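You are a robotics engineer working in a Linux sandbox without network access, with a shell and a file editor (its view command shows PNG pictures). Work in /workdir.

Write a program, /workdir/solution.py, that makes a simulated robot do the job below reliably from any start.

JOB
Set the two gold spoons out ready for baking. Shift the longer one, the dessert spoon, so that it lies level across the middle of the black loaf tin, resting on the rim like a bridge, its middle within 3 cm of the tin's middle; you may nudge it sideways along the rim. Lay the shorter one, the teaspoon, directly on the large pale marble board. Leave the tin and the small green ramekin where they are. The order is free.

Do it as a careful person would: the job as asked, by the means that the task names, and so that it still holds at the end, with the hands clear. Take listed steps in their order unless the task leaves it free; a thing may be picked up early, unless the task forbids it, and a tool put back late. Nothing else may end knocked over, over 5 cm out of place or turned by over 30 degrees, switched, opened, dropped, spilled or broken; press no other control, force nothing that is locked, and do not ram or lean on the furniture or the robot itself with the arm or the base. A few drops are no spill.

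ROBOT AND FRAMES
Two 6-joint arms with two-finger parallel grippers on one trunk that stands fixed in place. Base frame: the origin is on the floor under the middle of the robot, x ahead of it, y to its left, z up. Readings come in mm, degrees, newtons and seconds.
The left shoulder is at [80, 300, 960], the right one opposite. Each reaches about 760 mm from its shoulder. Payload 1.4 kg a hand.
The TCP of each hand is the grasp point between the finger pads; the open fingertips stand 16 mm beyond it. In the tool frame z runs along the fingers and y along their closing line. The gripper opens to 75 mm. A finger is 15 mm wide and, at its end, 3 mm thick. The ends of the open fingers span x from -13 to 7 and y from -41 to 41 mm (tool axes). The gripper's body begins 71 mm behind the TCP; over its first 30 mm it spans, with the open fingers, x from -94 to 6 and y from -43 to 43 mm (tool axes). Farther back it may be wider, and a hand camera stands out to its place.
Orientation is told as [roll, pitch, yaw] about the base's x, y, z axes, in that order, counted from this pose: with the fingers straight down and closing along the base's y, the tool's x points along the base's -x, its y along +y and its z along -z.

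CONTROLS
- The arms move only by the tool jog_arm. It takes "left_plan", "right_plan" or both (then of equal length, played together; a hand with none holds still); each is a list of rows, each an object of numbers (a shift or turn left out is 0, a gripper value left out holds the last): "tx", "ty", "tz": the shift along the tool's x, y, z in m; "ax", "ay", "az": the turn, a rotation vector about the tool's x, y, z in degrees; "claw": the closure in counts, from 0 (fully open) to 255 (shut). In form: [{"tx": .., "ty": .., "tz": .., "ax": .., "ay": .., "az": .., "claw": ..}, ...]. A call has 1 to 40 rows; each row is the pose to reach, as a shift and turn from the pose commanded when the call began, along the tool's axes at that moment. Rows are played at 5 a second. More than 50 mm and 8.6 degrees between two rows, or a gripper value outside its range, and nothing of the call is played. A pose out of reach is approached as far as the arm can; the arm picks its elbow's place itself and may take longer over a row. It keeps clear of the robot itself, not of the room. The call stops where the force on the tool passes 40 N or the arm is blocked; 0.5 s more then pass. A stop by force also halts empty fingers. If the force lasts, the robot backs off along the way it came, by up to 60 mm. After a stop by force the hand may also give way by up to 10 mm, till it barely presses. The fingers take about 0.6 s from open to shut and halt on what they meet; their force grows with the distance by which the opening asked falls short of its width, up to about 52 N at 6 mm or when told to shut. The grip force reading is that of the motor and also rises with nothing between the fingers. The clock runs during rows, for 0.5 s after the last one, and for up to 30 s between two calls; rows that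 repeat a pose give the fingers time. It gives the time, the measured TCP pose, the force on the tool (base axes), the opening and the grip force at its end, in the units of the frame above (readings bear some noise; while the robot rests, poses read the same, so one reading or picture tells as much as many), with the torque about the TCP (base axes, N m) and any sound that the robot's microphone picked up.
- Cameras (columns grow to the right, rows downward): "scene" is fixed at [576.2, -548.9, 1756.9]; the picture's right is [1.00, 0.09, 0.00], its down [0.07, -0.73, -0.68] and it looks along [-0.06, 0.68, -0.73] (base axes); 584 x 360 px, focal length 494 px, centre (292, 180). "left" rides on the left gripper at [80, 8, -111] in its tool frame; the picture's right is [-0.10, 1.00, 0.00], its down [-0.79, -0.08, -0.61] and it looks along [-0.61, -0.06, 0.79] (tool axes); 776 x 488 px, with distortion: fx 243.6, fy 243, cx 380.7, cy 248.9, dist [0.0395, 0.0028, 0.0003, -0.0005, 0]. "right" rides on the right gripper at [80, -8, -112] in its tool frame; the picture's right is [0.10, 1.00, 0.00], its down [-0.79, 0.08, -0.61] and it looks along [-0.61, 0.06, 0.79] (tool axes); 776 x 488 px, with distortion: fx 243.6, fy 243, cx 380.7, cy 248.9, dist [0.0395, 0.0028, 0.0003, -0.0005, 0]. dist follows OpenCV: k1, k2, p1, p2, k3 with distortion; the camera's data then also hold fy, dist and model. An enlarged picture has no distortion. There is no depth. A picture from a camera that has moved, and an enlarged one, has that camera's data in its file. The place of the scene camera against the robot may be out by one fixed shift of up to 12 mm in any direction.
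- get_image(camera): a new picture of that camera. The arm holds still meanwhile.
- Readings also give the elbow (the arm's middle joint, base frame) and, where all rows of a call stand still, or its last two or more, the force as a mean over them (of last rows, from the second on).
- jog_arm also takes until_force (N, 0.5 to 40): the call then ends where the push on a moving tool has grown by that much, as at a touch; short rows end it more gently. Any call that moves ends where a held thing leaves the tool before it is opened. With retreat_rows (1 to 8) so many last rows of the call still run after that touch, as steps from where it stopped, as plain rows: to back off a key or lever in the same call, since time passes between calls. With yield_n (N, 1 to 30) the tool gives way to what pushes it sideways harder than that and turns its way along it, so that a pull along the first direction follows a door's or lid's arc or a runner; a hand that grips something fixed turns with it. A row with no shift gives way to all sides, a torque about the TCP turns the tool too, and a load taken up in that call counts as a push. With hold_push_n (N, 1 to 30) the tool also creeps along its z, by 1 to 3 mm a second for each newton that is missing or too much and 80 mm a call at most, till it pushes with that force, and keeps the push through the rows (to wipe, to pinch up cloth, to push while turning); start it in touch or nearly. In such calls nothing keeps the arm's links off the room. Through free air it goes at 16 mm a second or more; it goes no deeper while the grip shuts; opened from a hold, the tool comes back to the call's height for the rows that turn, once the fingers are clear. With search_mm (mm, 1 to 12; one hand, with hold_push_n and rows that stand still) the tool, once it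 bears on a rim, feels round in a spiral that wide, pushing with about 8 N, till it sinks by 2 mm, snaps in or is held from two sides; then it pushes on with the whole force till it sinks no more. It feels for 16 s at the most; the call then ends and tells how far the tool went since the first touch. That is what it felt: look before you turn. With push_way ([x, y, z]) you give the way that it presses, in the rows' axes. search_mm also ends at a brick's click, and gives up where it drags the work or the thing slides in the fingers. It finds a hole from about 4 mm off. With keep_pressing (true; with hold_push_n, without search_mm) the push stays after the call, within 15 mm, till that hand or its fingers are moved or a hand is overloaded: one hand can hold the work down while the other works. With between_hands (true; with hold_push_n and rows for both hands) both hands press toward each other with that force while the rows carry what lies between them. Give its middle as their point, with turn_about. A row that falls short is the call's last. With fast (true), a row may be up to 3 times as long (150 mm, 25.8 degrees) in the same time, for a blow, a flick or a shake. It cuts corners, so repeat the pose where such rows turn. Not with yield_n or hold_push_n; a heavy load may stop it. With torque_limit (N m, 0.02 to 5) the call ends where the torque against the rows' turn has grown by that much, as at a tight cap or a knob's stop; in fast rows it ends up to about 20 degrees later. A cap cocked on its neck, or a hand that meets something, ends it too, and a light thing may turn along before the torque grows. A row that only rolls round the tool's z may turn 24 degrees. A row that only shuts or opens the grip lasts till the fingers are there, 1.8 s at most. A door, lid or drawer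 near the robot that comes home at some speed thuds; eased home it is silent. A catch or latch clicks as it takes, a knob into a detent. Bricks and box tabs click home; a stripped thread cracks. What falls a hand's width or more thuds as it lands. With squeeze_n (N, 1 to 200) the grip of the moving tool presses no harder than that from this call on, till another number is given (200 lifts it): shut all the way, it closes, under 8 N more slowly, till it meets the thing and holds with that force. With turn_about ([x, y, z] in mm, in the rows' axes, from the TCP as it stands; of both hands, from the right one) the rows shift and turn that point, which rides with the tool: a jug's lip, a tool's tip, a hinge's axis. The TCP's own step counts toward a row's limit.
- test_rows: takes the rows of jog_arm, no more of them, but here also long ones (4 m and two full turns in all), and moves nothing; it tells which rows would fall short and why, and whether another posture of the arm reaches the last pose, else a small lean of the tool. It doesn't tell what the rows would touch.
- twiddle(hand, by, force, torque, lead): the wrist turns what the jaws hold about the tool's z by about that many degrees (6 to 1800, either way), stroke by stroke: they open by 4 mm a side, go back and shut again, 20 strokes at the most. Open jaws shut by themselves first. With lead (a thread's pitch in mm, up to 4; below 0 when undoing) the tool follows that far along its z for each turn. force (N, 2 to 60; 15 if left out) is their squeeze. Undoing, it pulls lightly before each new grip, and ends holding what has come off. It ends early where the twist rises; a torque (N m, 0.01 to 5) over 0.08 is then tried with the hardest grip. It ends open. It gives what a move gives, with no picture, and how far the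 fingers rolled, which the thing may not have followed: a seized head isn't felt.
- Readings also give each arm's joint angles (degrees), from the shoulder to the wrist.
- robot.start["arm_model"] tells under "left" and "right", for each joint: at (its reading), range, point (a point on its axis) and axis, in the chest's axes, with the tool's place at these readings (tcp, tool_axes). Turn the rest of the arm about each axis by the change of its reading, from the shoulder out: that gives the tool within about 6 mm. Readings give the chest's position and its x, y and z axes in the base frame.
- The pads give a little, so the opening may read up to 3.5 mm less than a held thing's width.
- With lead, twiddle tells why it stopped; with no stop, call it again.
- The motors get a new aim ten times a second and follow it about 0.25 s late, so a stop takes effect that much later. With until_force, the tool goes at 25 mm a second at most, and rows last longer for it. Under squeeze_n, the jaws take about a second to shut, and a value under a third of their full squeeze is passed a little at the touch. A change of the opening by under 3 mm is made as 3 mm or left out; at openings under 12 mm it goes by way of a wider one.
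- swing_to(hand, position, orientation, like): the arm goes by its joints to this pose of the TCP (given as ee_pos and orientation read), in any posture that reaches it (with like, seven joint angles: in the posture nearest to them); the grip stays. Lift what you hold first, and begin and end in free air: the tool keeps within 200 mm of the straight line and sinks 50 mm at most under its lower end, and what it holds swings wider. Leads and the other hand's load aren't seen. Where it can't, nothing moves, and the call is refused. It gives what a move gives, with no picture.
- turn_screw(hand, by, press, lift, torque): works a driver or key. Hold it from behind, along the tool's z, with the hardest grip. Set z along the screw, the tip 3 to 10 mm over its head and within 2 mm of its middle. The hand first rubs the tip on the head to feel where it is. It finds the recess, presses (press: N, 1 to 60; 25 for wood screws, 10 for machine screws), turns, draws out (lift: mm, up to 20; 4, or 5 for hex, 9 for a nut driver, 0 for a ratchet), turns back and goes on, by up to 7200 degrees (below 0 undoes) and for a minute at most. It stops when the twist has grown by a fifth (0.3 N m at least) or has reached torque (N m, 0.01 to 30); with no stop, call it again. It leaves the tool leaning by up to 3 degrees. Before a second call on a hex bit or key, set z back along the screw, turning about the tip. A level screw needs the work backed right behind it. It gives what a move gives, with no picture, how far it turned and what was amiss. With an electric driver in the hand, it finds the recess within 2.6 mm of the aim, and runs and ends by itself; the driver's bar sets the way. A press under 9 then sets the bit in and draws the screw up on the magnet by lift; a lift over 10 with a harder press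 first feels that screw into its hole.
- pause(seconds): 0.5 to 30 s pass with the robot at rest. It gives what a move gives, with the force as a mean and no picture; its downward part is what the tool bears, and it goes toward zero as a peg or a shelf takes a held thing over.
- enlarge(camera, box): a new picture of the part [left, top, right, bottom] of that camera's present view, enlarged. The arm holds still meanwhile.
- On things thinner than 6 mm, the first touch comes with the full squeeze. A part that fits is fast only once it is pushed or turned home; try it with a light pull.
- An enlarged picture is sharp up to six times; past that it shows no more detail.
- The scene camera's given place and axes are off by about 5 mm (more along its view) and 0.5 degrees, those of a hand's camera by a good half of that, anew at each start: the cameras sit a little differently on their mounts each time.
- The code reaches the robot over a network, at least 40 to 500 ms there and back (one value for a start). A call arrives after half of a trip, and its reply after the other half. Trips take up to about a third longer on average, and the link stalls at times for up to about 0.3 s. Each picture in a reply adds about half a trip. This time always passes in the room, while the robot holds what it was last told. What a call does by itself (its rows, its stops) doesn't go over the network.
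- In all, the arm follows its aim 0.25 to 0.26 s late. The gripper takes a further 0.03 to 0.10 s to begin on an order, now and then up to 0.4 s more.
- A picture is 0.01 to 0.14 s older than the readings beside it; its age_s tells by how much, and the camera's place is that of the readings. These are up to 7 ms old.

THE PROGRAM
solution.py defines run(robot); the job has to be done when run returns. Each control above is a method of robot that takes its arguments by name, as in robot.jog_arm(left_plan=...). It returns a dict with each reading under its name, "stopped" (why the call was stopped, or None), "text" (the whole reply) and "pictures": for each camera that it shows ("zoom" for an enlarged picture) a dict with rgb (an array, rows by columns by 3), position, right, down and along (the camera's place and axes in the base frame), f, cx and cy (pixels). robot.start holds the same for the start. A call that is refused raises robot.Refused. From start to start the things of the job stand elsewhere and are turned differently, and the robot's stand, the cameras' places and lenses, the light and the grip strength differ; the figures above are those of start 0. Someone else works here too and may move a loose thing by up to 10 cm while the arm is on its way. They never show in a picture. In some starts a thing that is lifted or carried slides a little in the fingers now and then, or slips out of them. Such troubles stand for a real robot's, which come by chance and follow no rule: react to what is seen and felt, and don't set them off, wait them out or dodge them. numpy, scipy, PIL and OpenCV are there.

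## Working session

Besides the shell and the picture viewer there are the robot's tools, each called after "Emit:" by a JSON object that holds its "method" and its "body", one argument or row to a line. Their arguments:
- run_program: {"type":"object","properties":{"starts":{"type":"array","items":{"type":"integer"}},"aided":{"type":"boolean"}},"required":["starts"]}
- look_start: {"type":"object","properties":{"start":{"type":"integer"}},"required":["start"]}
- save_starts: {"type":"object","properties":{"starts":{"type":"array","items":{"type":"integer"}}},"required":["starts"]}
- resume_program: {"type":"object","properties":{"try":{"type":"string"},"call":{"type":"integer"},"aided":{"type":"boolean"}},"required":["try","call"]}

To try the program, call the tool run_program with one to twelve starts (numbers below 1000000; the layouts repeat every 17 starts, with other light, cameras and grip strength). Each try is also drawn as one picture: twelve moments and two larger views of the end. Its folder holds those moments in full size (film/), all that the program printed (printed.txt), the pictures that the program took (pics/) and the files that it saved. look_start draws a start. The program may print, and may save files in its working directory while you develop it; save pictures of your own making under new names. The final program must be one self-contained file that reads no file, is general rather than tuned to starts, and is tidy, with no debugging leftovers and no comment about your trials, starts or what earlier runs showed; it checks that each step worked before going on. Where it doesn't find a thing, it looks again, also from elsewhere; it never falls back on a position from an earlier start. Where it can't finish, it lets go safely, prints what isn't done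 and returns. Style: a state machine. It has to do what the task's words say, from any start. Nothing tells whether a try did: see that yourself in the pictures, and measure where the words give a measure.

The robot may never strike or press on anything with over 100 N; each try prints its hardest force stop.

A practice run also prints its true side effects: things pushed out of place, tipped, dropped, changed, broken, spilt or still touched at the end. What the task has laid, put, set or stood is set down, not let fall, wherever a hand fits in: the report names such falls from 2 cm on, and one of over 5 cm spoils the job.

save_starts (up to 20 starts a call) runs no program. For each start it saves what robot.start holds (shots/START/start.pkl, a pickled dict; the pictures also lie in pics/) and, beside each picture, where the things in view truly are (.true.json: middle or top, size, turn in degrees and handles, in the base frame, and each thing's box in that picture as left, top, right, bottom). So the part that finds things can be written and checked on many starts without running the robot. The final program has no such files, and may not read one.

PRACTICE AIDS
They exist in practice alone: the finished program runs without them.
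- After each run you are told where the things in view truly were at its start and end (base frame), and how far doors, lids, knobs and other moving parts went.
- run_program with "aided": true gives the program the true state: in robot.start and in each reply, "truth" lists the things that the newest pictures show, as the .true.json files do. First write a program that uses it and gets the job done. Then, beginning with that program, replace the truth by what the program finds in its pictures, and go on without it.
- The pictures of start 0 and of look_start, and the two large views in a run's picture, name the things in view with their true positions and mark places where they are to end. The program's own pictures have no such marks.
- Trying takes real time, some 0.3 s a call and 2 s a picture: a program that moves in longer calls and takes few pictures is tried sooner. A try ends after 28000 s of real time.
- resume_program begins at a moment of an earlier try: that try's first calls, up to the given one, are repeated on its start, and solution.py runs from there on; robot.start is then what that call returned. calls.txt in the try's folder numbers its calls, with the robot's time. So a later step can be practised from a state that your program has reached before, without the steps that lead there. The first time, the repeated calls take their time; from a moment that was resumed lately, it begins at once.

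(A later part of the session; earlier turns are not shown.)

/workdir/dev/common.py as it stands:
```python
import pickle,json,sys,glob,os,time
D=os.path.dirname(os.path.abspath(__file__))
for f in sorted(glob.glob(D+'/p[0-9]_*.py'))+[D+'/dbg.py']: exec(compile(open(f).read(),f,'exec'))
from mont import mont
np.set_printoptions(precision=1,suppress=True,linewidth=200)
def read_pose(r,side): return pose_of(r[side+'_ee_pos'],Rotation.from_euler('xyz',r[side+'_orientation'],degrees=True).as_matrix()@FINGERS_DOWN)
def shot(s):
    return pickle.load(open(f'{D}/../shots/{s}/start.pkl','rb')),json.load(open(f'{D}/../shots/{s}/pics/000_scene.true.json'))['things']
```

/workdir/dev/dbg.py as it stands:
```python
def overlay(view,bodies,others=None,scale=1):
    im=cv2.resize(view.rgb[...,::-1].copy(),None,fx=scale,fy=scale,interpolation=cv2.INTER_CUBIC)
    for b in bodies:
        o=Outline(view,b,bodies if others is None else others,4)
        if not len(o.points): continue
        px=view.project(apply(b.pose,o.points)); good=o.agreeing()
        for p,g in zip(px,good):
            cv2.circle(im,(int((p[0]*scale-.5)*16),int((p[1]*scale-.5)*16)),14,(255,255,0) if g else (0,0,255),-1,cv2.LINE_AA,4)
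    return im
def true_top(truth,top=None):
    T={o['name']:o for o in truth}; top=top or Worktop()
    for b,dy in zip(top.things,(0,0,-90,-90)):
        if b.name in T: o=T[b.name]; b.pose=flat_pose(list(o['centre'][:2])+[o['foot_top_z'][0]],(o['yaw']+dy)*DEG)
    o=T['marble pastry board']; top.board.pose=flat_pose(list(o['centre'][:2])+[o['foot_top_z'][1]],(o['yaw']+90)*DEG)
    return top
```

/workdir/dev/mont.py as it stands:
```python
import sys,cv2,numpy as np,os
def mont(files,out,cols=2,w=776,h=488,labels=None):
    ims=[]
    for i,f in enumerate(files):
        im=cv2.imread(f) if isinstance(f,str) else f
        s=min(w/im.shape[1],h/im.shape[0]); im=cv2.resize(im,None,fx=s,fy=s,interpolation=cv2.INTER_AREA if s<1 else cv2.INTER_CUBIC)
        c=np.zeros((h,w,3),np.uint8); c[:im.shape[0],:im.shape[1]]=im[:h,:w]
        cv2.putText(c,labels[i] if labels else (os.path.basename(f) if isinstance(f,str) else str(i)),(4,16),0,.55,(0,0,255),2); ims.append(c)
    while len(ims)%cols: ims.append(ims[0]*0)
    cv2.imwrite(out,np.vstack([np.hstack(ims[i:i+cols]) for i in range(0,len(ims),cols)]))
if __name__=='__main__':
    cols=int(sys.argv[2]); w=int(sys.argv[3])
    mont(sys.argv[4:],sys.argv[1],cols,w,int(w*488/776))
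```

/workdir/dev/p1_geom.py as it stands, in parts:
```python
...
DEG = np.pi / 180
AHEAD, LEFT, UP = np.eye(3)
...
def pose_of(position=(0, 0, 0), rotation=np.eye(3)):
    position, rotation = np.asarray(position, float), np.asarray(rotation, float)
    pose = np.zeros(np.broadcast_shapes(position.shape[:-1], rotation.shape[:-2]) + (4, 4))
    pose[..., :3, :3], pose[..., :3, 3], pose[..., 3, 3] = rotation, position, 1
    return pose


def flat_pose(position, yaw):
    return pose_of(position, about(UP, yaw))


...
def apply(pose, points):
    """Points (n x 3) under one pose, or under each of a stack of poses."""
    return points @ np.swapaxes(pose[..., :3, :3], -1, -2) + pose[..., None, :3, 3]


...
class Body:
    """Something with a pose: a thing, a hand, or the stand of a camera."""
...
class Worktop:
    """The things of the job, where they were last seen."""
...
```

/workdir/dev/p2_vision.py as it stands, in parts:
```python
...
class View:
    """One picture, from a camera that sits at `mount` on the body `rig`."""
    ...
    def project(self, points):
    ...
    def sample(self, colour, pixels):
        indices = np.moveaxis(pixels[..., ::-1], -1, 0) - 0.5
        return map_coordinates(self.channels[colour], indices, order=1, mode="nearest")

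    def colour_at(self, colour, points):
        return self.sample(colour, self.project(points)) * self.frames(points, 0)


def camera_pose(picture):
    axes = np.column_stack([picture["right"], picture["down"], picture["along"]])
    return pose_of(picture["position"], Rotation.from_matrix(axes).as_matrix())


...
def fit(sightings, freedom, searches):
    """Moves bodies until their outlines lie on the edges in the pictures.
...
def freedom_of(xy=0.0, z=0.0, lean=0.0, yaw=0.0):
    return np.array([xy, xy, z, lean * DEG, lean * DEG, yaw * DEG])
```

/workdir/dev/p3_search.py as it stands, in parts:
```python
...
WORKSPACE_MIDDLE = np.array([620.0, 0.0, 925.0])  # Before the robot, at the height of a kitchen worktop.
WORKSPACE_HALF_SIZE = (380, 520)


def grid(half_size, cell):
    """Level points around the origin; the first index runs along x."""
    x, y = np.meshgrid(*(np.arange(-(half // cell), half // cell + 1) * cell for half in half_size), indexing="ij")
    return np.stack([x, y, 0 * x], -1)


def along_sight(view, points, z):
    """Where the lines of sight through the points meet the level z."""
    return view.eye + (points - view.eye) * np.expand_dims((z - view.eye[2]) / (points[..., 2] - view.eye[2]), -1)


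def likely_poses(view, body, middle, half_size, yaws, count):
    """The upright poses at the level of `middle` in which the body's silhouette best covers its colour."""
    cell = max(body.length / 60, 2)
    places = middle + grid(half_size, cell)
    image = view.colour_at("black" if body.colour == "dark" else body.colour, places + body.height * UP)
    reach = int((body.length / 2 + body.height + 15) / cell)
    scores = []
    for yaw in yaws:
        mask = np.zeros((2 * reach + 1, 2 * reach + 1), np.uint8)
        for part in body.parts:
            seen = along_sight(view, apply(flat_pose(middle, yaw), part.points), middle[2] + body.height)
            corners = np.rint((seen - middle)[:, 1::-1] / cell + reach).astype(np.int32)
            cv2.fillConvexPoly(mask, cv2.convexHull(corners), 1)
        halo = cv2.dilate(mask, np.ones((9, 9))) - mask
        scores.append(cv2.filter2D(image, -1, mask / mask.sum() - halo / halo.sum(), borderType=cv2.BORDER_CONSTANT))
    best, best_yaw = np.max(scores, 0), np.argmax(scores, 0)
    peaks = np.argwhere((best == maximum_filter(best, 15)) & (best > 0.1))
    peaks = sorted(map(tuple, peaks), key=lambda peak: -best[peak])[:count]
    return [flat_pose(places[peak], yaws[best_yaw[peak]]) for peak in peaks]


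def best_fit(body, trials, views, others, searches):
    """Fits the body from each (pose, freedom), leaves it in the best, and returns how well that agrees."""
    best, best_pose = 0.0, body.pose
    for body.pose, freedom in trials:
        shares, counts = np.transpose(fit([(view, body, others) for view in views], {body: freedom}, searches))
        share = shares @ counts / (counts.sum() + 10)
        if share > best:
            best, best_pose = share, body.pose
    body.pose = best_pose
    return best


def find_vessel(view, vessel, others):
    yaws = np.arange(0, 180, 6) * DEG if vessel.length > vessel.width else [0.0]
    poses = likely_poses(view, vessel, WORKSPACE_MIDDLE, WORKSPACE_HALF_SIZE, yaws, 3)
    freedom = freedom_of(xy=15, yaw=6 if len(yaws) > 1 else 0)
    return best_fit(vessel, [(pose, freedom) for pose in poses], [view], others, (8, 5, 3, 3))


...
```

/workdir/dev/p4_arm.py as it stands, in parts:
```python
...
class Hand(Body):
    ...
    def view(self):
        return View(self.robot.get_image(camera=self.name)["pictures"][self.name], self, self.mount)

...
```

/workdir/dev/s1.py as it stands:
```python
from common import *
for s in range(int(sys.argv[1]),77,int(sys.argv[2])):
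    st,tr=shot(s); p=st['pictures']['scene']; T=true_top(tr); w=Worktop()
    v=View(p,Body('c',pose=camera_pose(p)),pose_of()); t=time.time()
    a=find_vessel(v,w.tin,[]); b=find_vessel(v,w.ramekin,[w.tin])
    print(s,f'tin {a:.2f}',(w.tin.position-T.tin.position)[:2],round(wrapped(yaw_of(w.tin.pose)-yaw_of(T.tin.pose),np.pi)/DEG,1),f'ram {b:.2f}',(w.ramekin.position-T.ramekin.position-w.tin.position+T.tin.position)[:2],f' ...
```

View /tmp/all.png

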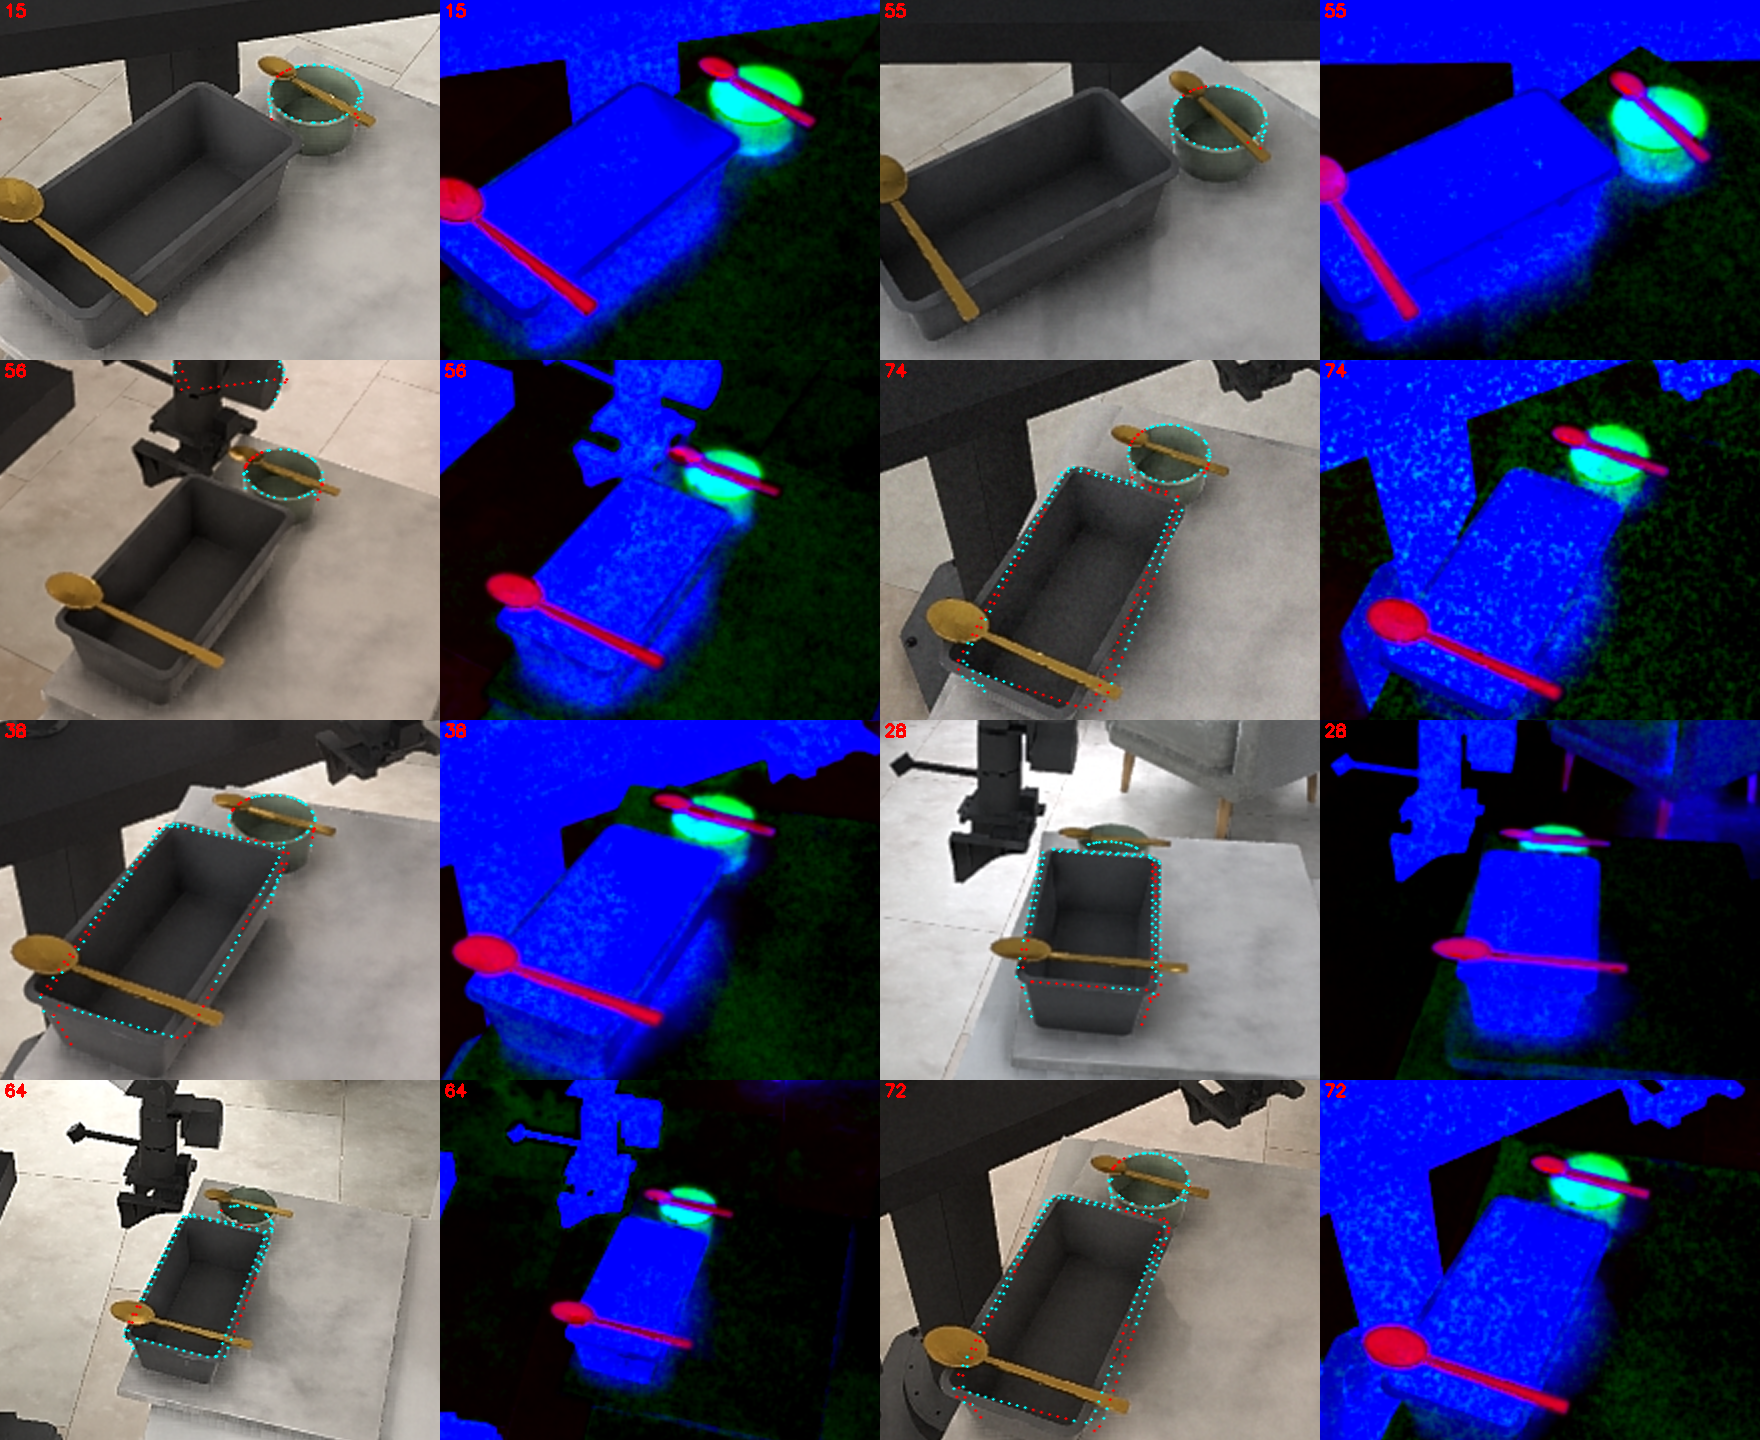

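```bash
cd /workdir/dev && python3 - <<'E'
s=open('p3_search.py').read()
a=s.index('def likely_poses'); b=s.index('def best_fit')
s=s[:a]+'''def likely_poses(view, body, middle, half_size, yaws, count):
    """The upright poses at the level of `middle` in which the body best covers its colour, edge on edge."""
    places = middle + grid(half_size, CELL)
    tops = places + body.height * UP
    fill = view.colour_at("black" if body.colour == "dark" else body.colour, tops)
    slope = np.gradient(cv2.GaussianBlur(view.sample(body.colour, view.project(tops)), (0, 0), 1))
    slope /= np.hypot(*slope) + 0.02
    edges = -np.gradient(slope[0], axis=0) - np.gradient(slope[1], axis=1)  # Sums to the inward slope round a patch.
    reach = int((body.length / 2 + body.height + 15) / CELL)

    def silhouette(parts, yaw):
        mask = np.zeros((2 * reach + 1, 2 * reach + 1), np.float32)
        for part in parts:
            seen = along_sight(view, apply(flat_pose(middle, yaw), part.points), middle[2] + body.height)
            corners = np.rint((seen - middle)[:, 1::-1] / CELL + reach).astype(np.int32)
            cv2.fillConvexPoly(mask, cv2.convexHull(corners), 1)
        return mask

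    def template(yaw):
        if body.mouth is None:
            return silhouette(body.parts, yaw)
        return silhouette(body.parts[:1], yaw) + silhouette([body.mouth], yaw) * (body.colour == "dark")

    evidence = edges / np.hypot(*np.gradient(template(0))).sum() + 0.5 * fill / template(0).sum()
    best, best_yaw = np.zeros_like(evidence), np.zeros_like(evidence)
    for yaw in yaws:
        score = cv2.filter2D(evidence, -1, template(yaw), borderType=cv2.BORDER_CONSTANT)
        best, best_yaw = np.maximum(score, best), np.where(score > best, yaw, best_yaw)
    peaks = np.argwhere((best == maximum_filter(best, 15)) & (best > 0.3))
    peaks = sorted(map(tuple, peaks), key=lambda peak: -best[peak])[:count]
    global DBG; DBG=[round(float(best[p]),2) for p in peaks]
    return [flat_pose(places[peak], best_yaw[peak]) for peak in peaks]


'''+s[b:]
s=s.replace("WORKSPACE_HALF_SIZE = (380, 520)\n","WORKSPACE_HALF_SIZE = (380, 520)\nCELL = 2.0\n")
s=s.replace("np.arange(0, 180, 6) * DEG if","np.arange(0, 180, 2.5) * DEG if").replace("others, (8, 5, 3, 3))","others, (4, 3, 3))").replace("counts.sum() + 10","counts.sum() + 20")
open('p3_search.py','w').write(s)
s=open('s1.py').read()
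s=s.replace("b=find_vessel(v,w.ramekin,[w.tin])","import common; d1=common.DBG; b=find_vessel(v,w.ramekin,[w.tin]); d2=common.DBG").replace("f'{time.time()-t:.1f}s')","f'{time.time()-t:.1f}s',d1,d2)")
open('s1.py','w').write(s)
E
(python3 s1.py 0 2 > /tmp/a.txt & python3 s1.py 1 2 > /tmp/b.txt; wait); cat /tmp/a.txt /tmp/b.txt | sort -n
```

```text
0 tin 0.56 [ 3.2 -9.5] -0.1 ram 0.56 [ -1.9 -10.6] 1.1s [1.16, 1.12, 1.06] [0.96, 0.5, 0.48]
1 tin 0.80 [-4.3  4. ] 0.2 ram 0.63 [-2.2  1.9] 1.0s [1.19, 0.9, 0.84] [0.95, 0.49, 0.38]
2 tin 0.66 [ 1.  -2.1] 0.5 ram 0.61 [-1.5  2.2] 1.1s [1.22, 1.06, 1.03] [0.99, 0.55, 0.51]
3 tin 0.74 [11.4  8. ] 0.9 ram 0.63 [ 3.5 -2.5] 1.0s [1.13, 1.03, 0.88] [1.01, 0.45, 0.37]
4 tin 0.61 [-8.9  9.2] -0.3 ram 0.62 [-1.8  3.7] 1.1s [1.18, 1.04, 1.04] [0.96, 0.52, 0.41]
5 tin 0.75 [9.1 4.5] -0.2 ram 0.41 [0.2 3.1] 1.2s [1.15, 1.02, 0.86] [0.82, 0.54, 0.48]
6 tin 0.83 [  4.9 -10. ] -0.2 ram 0.58 [ 1.5 -4.6] 1.0s [1.24, 1.02, 0.98] [0.94, 0.53, 0.4]
7 tin 0.71 [15.3 -3.7] -1.0 ram 0.52 [ 5.1 -7.1] 1.0s [1.09, 1.07, 1.07] [0.82, 0.39, 0.37]
8 tin 0.74 [-4.6 -4.4] 0.5 ram 0.57 [-2.  -0.2] 1.0s [1.13, 1.06, 0.92] [0.81, 0.64, 0.53]
9 tin 0.74 [-2.1  8.4] -0.0 ram 0.54 [-1.8 -6.2] 1.0s [1.21, 1.14, 0.98] [0.87, 0.52, 0.47]
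10 tin 0.72 [7.2 7. ] 0.1 ram 0.47 [1.7 1.4] 1.1s [1.2, 1.11, 1.1] [0.87, 0.52, 0.5]
11 tin 0.74 [19.5 -6.8] 1.2 ram 0.65 [-2.4 -2.4] 1.1s [1.18, 1.13, 0.97] [0.86, 0.64, 0.44]
12 tin 0.75 [ 2.6 -8.7] -0.1 ram 0.58 [-2.5  0.6] 1.1s [1.1, 1.02, 0.81] [0.84, 0.47, 0.42]
13 tin 0.73 [-15.1  -1.3] 0.2 ram 0.55 [-1.1 -1.8] 1.1s [1.24, 1.15, 0.89] [0.91, 0.48, 0.47]
14 tin 0.74 [-10.5  -9.3] 0.5 ram 0.55 [ 0.8 -4.1] 1.1s [1.19, 1.1, 1.07] [0.98, 0.51, 0.42]
15 tin 0.71 [-16.   -4.2] 0.4 ram 0.64 [-0.9 -1.4] 1.0s [1.01, 0.94, 0.89] [1.0, 0.62, 0.42]
16 tin 0.78 [-2.9  3.5] 0.1 ram 0.64 [-0.  -0.8] 1.1s [1.19, 1.1, 1.07] [0.92, 0.7, 0.47]
17 tin 0.66 [-1.7  0.7] 0.2 ram 0.67 [-2.2 -0.9] 1.0s [1.17, 1.13, 0.94] [0.92, 0.51, 0.45]
18 tin 0.76 [-12.3  -3.6] 0.1 ram 0.57 [-2.8 -0.5] 1.1s [1.24, 1.06, 1.01] [0.9, 0.53, 0.52]
19 tin 0.69 [ -7.7 -13.5] 0.2 ram 0.60 [-0.3 -7.8] 1.0s [1.21, 1.09, 1.04] [0.96, 0.55, 0.45]
20 tin 0.68 [-9.7  9.4] -0.8 ram 0.60 [ 1.5 -5. ] 1.1s [1.18, 1.13, 0.79] [0.97, 0.61, 0.49]
21 tin 0.69 [ 1.  -2.8] -0.2 ram 0.62 [-3.1  5.4] 1.1s [1.17, 0.96, 0.95] [0.98, 0.57, 0.37]
22 tin 0.76 [ 0.5 -0.4] -0.4 ram 0.51 [-2.4  0.2] 1.1s [1.19, 1.04, 1.0] [0.82, 0.49, 0.48]
23 tin 0.71 [-7.2 -3.3] -0.1 ram 0.57 [0.2 0.6] 1.1s [1.08, 0.99, 0.98] [0.94, 0.53, 0.33]
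24 tin 0.78 [-7.5 -2.7] -0.0 ram 0.51 [ 0.1 -0.5] 1.1s [1.09, 1.02, 1.01] [0.93, 0.49, 0.4]
25 tin 0.79 [12.1  1.7] 0.2 ram 0.64 [ 0.6 -4.6] 1.1s [1.18, 0.99, 0.99] [1.0, 0.55, 0.45]
26 tin 0.76 [ 5.9 -2.3] 0.6 ram 0.59 [ 0.3 -0.6] 1.1s [1.16, 0.97, 0.9] [0.95, 0.55, 0.41]
27 tin 0.72 [13.3  9.4] -0.1 ram 0.54 [2.  3.1] 1.0s [1.24, 1.06, 1.01] [0.88, 0.55, 0.33]
28 tin 0.56 [ 0.4 -4.6] 0.5 ram 0.40 [  2.7 -46.9] 1.1s [1.12, 1.09, 1.05] [0.57, 0.31]
29 tin 0.74 [11.7 -0.6] 0.1 ram 0.61 [ 0.7 -1.2] 1.1s [1.21, 1.18, 0.77] [0.94, 0.57, 0.34]
30 tin 0.77 [0.6 8.4] -0.5 ram 0.65 [ 3.6 -4. ] 1.1s [1.21, 1.02, 0.95] [0.95, 0.57, 0.51]
31 tin 0.78 [4.8 1.5] 0.8 ram 0.66 [-1.2 -0.6] 1.0s [1.18, 1.14, 1.02] [0.96, 0.47, 0.39]
32 tin 0.74 [-6.2  6.2] 0.6 ram 0.57 [-1.1 -0.3] 1.1s [0.98, 0.9, 0.87] [0.99, 0.72, 0.46]
33 tin 0.65 [ 35.6 -46.2] 2.5 ram 0.35 [-36.8  32.2] 1.0s [1.15, 1.08, 1.07] [0.91, 0.56, 0.49]
34 tin 0.75 [-10.6 -19. ] -0.0 ram 0.59 [-0.5  0.8] 1.1s [1.15, 1.05, 1.04] [0.85, 0.65, 0.39]
35 tin 0.74 [0.9 3.1] -0.6 ram 0.61 [-0.2 -0.1] 1.0s [1.25, 1.03, 0.99] [0.92, 0.55, 0.43]
36 tin 0.75 [-8.2  2.8] 0.1 ram 0.61 [-0.8  1.9] 1.2s [1.25, 1.01, 0.95] [0.99, 0.55, 0.48]
37 tin 0.78 [-3.3  5.2] 0.2 ram 0.59 [-0.3  1. ] 1.1s [1.28, 1.18, 0.91] [0.98, 0.46, 0.43]
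38 tin 0.71 [-10.5  -6.5] -0.0 ram 0.52 [ 0.7 -2.9] 1.1s [1.07, 0.97, 0.92] [0.94, 0.59, 0.39]
39 tin 0.67 [21.3 -1. ] -0.3 ram 0.60 [-0.3  3.1] 1.1s [1.21, 0.99, 0.96] [1.01, 0.55, 0.38]
40 tin 0.60 [10.5  8.8] -0.5 ram 0.55 [ 5.9 -2.8] 1.3s [1.0, 0.93, 0.91] [0.95, 0.66, 0.48]
41 tin 0.78 [-13.9   2.7] -0.9 ram 0.59 [-1.9 -3. ] 1.1s [1.21, 1.16, 0.85] [0.88, 0.49, 0.47]
42 tin 0.81 [11.5  3.1] 0.6 ram 0.60 [-0.9  0.6] 1.2s [1.14, 1.03, 0.97] [1.0, 0.52, 0.38]
43 tin 0.79 [10.9  1.6] -0.9 ram 0.55 [ 0.9 -2.5] 1.1s [1.07, 0.99, 0.94] [0.82, 0.63, 0.6]
44 tin 0.57 [ 1.8 -3.4] 0.6 ram 0.63 [-0.3  0.8] 1.1s [1.2, 1.14, 1.07] [1.0, 0.52, 0.38]
45 tin 0.75 [ -7.3 -23.5] 1.0 ram 0.64 [-2.   4.1] 1.1s [1.22, 1.2, 0.84] [0.89, 0.47, 0.46]
46 tin 0.71 [ 1.6 15.2] 0.1 ram 0.62 [ 2.1 -5.7] 1.1s [1.25, 1.13, 0.88] [0.96, 0.56, 0.44]
47 tin 0.77 [ 10.5 -13.3] 0.7 ram 0.63 [-0.9 -3. ] 1.1s [1.17, 1.0, 0.91] [0.99, 0.5, 0.48]
48 tin 0.72 [ 8.1 -3.6] 0.6 ram 0.63 [-0.6 -2. ] 1.1s [1.12, 0.92, 0.91] [1.01, 0.52, 0.45]
49 tin 0.82 [-0.6  2.1] 1.3 ram 0.63 [-3.1 -1.9] 1.1s [1.09, 0.94, 0.79] [0.87, 0.48, 0.47]
50 tin 0.71 [13.7 11.7] 0.7 ram 0.65 [ 1.6 -0.1] 1.1s [1.07, 0.96, 0.92] [0.97, 0.4, 0.37]
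51 tin 0.77 [-6.8 -6. ] -0.2 ram 0.58 [0.9 0.4] 1.1s [1.18, 1.11, 1.09] [0.95, 0.49, 0.47]
52 tin 0.62 [-11.6   9.2] 2.5 ram 0.60 [-5.2 -1.3] 1.1s [1.06, 0.84, 0.84] [0.92, 0.59, 0.47]
53 tin 0.65 [1.8 1.3] 0.3 ram 0.59 [0.1 6.4] 1.1s [1.25, 1.05, 1.02] [0.96, 0.59, 0.47]
54 tin 0.75 [10.1 12.3] 0.4 ram 0.61 [-0.8 -0.2] 1.1s [1.06, 1.01, 0.92] [0.96, 0.48, 0.42]
55 tin 0.77 [ -2.8 -11.2] -0.7 ram 0.65 [-1.3  3.6] 1.1s [1.03, 1.02, 0.91] [0.98, 0.59, 0.44]
56 tin 0.71 [ 0.2 -7.5] -0.3 ram 0.52 [ 2.3 -2. ] 1.1s [1.11, 1.03, 1.01] [0.91, 0.62, 0.37]
57 tin 0.59 [10.6  7.4] -0.4 ram 0.60 [0.7 0.8] 1.1s [1.27, 1.02, 1.02] [0.94, 0.58, 0.38]
58 tin 0.71 [  8.  -13.2] -0.0 ram 0.59 [-0.8  2.3] 1.1s [1.24, 1.22, 0.86] [0.9, 0.51, 0.47]
59 tin 0.74 [-8.6  4.6] -0.5 ram 0.62 [-0.3 -2.7] 1.1s [1.18, 1.16, 0.99] [0.87, 0.6, 0.4]
60 tin 0.70 [-0.4  3.3] 0.2 ram 0.46 [ 0.5 -0.6] 1.4s [1.23, 1.19, 0.88] [0.73, 0.46, 0.44]
61 tin 0.80 [-16.7  12.1] 0.0 ram 0.63 [ 1.8 -3.4] 1.5s [1.18, 1.17, 0.91] [0.87, 0.52, 0.51]
62 tin 0.66 [ 6.4 -1.8] 0.2 ram 0.61 [-0.4  5. ] 1.1s [1.23, 1.04, 1.03] [0.95, 0.55, 0.43]
63 tin 0.78 [-5.2 -4.8] -0.8 ram 0.68 [ 2.2 -0.1] 1.0s [1.25, 1.2, 0.87] [0.96, 0.53, 0.48]
64 tin 0.73 [-4.1 -9.2] -0.1 ram 0.51 [ 1.1 -6.5] 1.0s [1.16, 1.06, 1.03] [0.86, 0.47, 0.4]
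65 tin 0.74 [-12.  -4.] 0.7 ram 0.59 [-2.  -0.8] 1.0s [1.19, 1.16, 0.97] [0.83, 0.46, 0.44]
66 tin 0.70 [ 9.8 -0.2] 0.9 ram 0.68 [-0.7 -0.7] 1.0s [1.23, 1.17, 0.86] [1.04, 0.54, 0.48]
67 tin 0.72 [3.3 6.4] 0.6 ram 0.66 [ 3.4 -1.6] 1.0s [1.05, 1.02, 0.88] [0.96, 0.48, 0.44]
68 tin 0.76 [ 7.8 -4.1] -0.5 ram 0.53 [ 1.5 -4.4] 1.0s [1.11, 0.98, 0.97] [0.98, 0.58, 0.36]
69 tin 0.65 [-3.6  5.3] 0.0 ram 0.56 [-0.6  1.7] 1.0s [1.15, 1.04, 1.04] [0.92, 0.43, 0.38]
70 tin 0.72 [-9.5 -3.7] 0.4 ram 0.59 [0.3 1.9] 1.1s [1.17, 1.06, 1.02] [0.85, 0.64, 0.32]
71 tin 0.79 [-3.8 13.7] -0.1 ram 0.58 [-2.  -0.1] 1.0s [1.09, 1.01, 0.86] [0.95, 0.43, 0.38]
72 tin 0.63 [ 9.5 -6.7] 3.0 ram 0.61 [-4.4 -1. ] 1.0s [1.09, 0.95, 0.93] [0.98, 0.56, 0.37]
73 tin 0.69 [ 13.1 -18.3] 0.3 ram 0.56 [-1.   2.6] 1.0s [1.22, 1.0, 0.99] [0.96, 0.57, 0.38]
74 tin 0.64 [7.9 5. ] 1.0 ram 0.57 [-2.2  0.4] 1.0s [1.06, 0.89, 0.87] [0.96, 0.65, 0.48]
75 tin 0.78 [9.4 3. ] -0.2 ram 0.57 [-1.8 -3.2] 1.1s [1.21, 1.16, 0.85] [0.84, 0.66, 0.63]
76 tin 0.75 [9.9 7.5] -0.2 ram 0.60 [1.1 0.5] 1.1s [1.17, 1.04, 1.02] [0.93, 0.61, 0.41]
```

```bash
cd /workdir/dev && cat > t.py <<'E'
from common import *
ims=[];S=(33,28,0,44,57,52,72,40)
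for s in S:
    st,tr=shot(s); p=st['pictures']['scene']; T=true_top(tr); w=Worktop()
    v=View(p,Body('c',pose=camera_pose(p)),pose_of())
    a=find_vessel(v,w.tin,[]); b=find_vessel(v,w.ramekin,[w.tin])
    im=overlay(v,w.vessels,scale=2); c=(v.project((T.tin.position*3+T.ramekin.position)/4+40*UP)*2).astype(int)
    x0,y0=np.clip(c-[220,180],0,[1168-440,720-360])
    ims.append(im[y0:y0+360,x0:x0+440])
mont(ims,'/tmp/all.png',4,440,360,[str(s) for s in S])
E
python3 t.py
```

```text
(no output)
```

View /tmp/all.png

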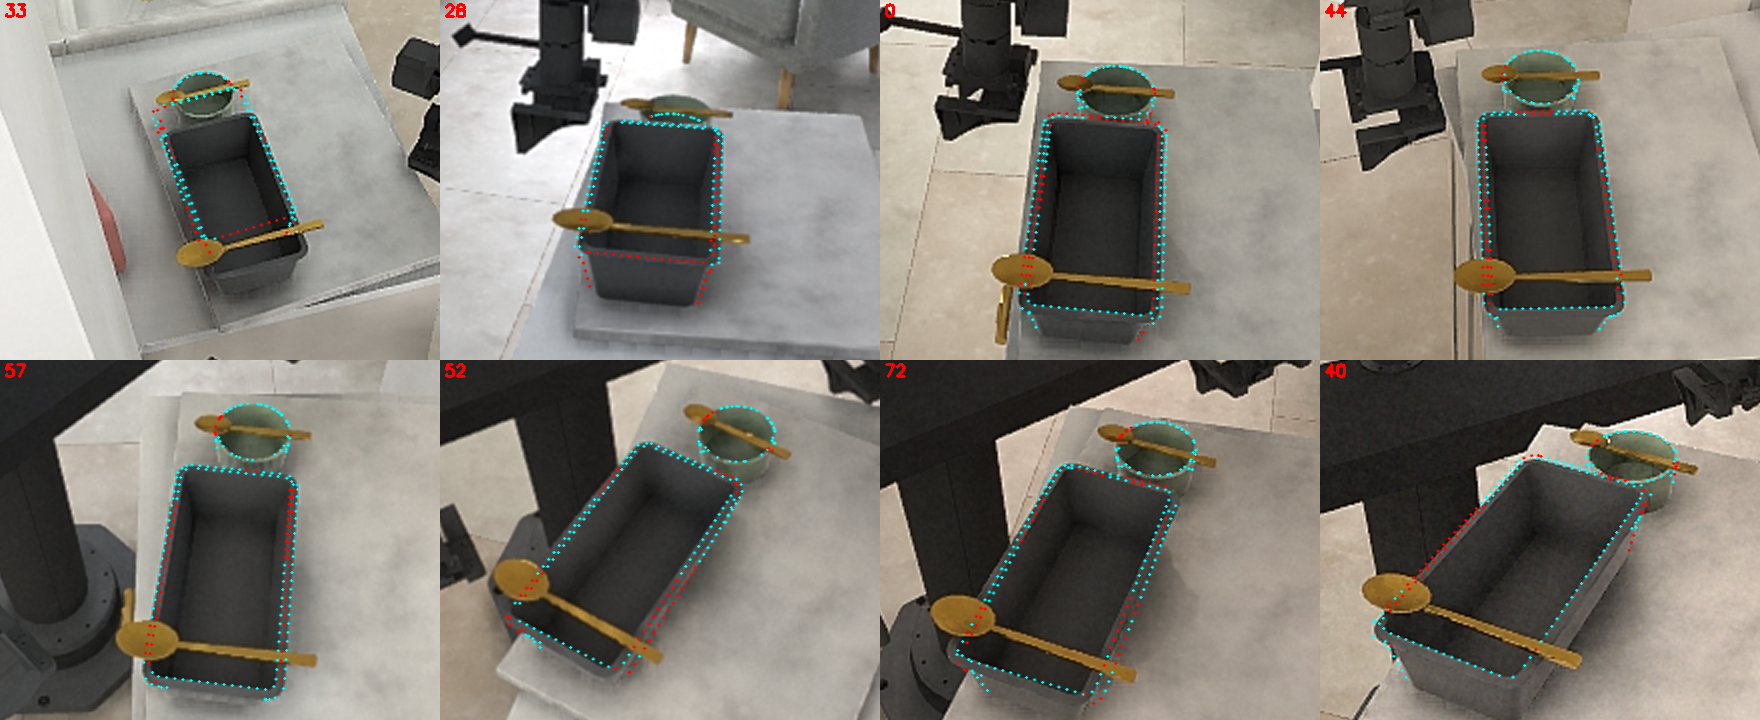

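```bash
cd /workdir/dev && cat > tune1.py <<'E'
from common import *
import itertools
from multiprocessing import Pool
cv2.setNumThreads(1)
def maps(view,body,yaws,c,ref):
    middle=WORKSPACE_MIDDLE; places=middle+grid(WORKSPACE_HALF_SIZE,CELL); tops=places+body.height*UP
    fill=view.colour_at("black" if body.colour=="dark" else body.colour,tops)
    gold=maximum_filter(view.colour_at('gold',tops),5)>0.3
    slope=np.gradient(cv2.GaussianBlur(view.sample(body.colour,view.project(tops)),(0,0),1))
    slope=slope/(np.hypot(*slope)+c)*~gold
    edges=-np.gradient(slope[0],axis=0)-np.gradient(slope[1],axis=1)
    reach=int((body.length/2+body.height+15)/CELL)
    def sil(parts,yaw):
        mask=np.zeros((2*reach+1,2*reach+1),np.float32)
        for part in parts:
            seen=along_sight(view,apply(flat_pose(middle,yaw),part.points),middle[2]+body.height)
            cv2.fillConvexPoly(mask,cv2.convexHull(np.rint((seen-middle)[:,1::-1]/CELL+reach).astype(np.int32)),1)
        return mask
    d=np.linalg.norm((places-ref)[...,:2],axis=-1); near,far=d<8,d>22
    W=list(itertools.product((0,.5,1),(0,.5,1),(0,.5)))
    out=np.full((len(W),2),-9.)
    for yaw in yaws:
        lip=sil(body.parts[:1],yaw); mouth=sil([body.mouth],yaw); full=sil(body.parts,yaw); halo=cv2.dilate(full,np.ones((13,13)))-full
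        F=lambda im,k: cv2.filter2D(im.astype(np.float32),-1,k,borderType=cv2.BORDER_CONSTANT)
        per=np.hypot(*np.gradient(lip)).sum()
        A,B,C,D=F(edges,lip)/per,F(edges,mouth)/per,F(fill,lip/lip.sum()),F(fill,halo/halo.sum())
        keep=(A+C>0.4)
        for i,(m,f,h) in enumerate(W):
            S=lambda k:(A[k]+m*B[k]+f*C[k]-h*D[k]).max(initial=-9)
            out[i]=np.maximum(out[i],[S(near),S(far&keep)])
    return W,out
def job(s):
    st,tr=shot(s); p=st['pictures']['scene']; T=true_top(tr); rig=Body('c',pose=camera_pose(p)); v=View(p,rig,pose_of())
    fit([(v,b,T.things) for b in T.things],{rig:freedom_of(15,15,.1,.5)},(14,10,7,5,3,3))
    R=[]
    for c in (.02,.06,.15):
        R.append([maps(v,T.tin,np.arange(0,180,3)*DEG+.013,c,T.tin.position),maps(v,T.ramekin,[0],c,T.ramekin.position)])
    return R
if __name__=='__main__':
    R=Pool(2).map(job,range(77)); np.set_printoptions(precision=2)
    for k,n in enumerate(('tin','ram')):
      rows=[]
      for ci,c in enumerate((.02,.06,.15)):
        W=R[0][ci][k][0]; M=np.array([r[ci][k][1] for r in R]); m=(M[...,0]-M[...,1])/M[...,0].mean(0)
        for i,w in enumerate(W): rows.append((np.sort(m[:,i])[:5].mean(),c,w,np.sort(m[:,i])[:4],np.argsort(m[:,i])[:4],M[:,i,0].min().round(2)))
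      for r in sorted(rows,key=lambda r:-r[0])[:7]: print(n,*r[1:])
E
time python3 tune1.py
```

```text
tin 0.15 (1, 0, 0) [0.03 0.03 0.06 0.11] [15 32 52 56] 0.44
tin 0.15 (1, 0.5, 0) [0.03 0.04 0.07 0.07] [15 32 52 61] 0.89
tin 0.15 (1, 1, 0) [0.03 0.04 0.04 0.05] [15 32 61 75] 1.35
tin 0.15 (1, 1, 0.5) [0.01 0.02 0.05 0.07] [32 15 52 75] 1.11
tin 0.15 (1, 0.5, 0.5) [-0.01  0.01  0.01  0.1 ] [32 52 15 75] 0.65
tin 0.06 (1, 1, 0) [-0.01  0.    0.04  0.04] [15 32 52 61] 1.55
tin 0.06 (1, 0.5, 0) [-0.02 -0.01  0.02  0.05] [15 32 52 13] 1.09
ram 0.15 (0, 0, 0.5) [0.26 0.41 0.45 0.46] [28 70 60 34] 0.18
ram 0.15 (0.5, 0, 0.5) [0.31 0.35 0.42 0.43] [28 75 34 60] 0.29
ram 0.15 (1, 0, 0.5) [0.3  0.31 0.37 0.42] [75 28 34 11] 0.39
ram 0.06 (0, 0, 0.5) [0.28 0.3  0.33 0.36] [28 70 34  8] 0.29
ram 0.06 (0.5, 0, 0.5) [0.27 0.31 0.33 0.35] [75 28 34 11] 0.45
ram 0.06 (1, 0, 0.5) [0.22 0.28 0.32 0.34] [75 34 28 11] 0.59
ram 0.02 (0, 0, 0.5) [0.24 0.25 0.29 0.3 ] [ 8 70 34 60] 0.4
real	8m25.118s
user	15m50.198s
sys	0m14.648s
```

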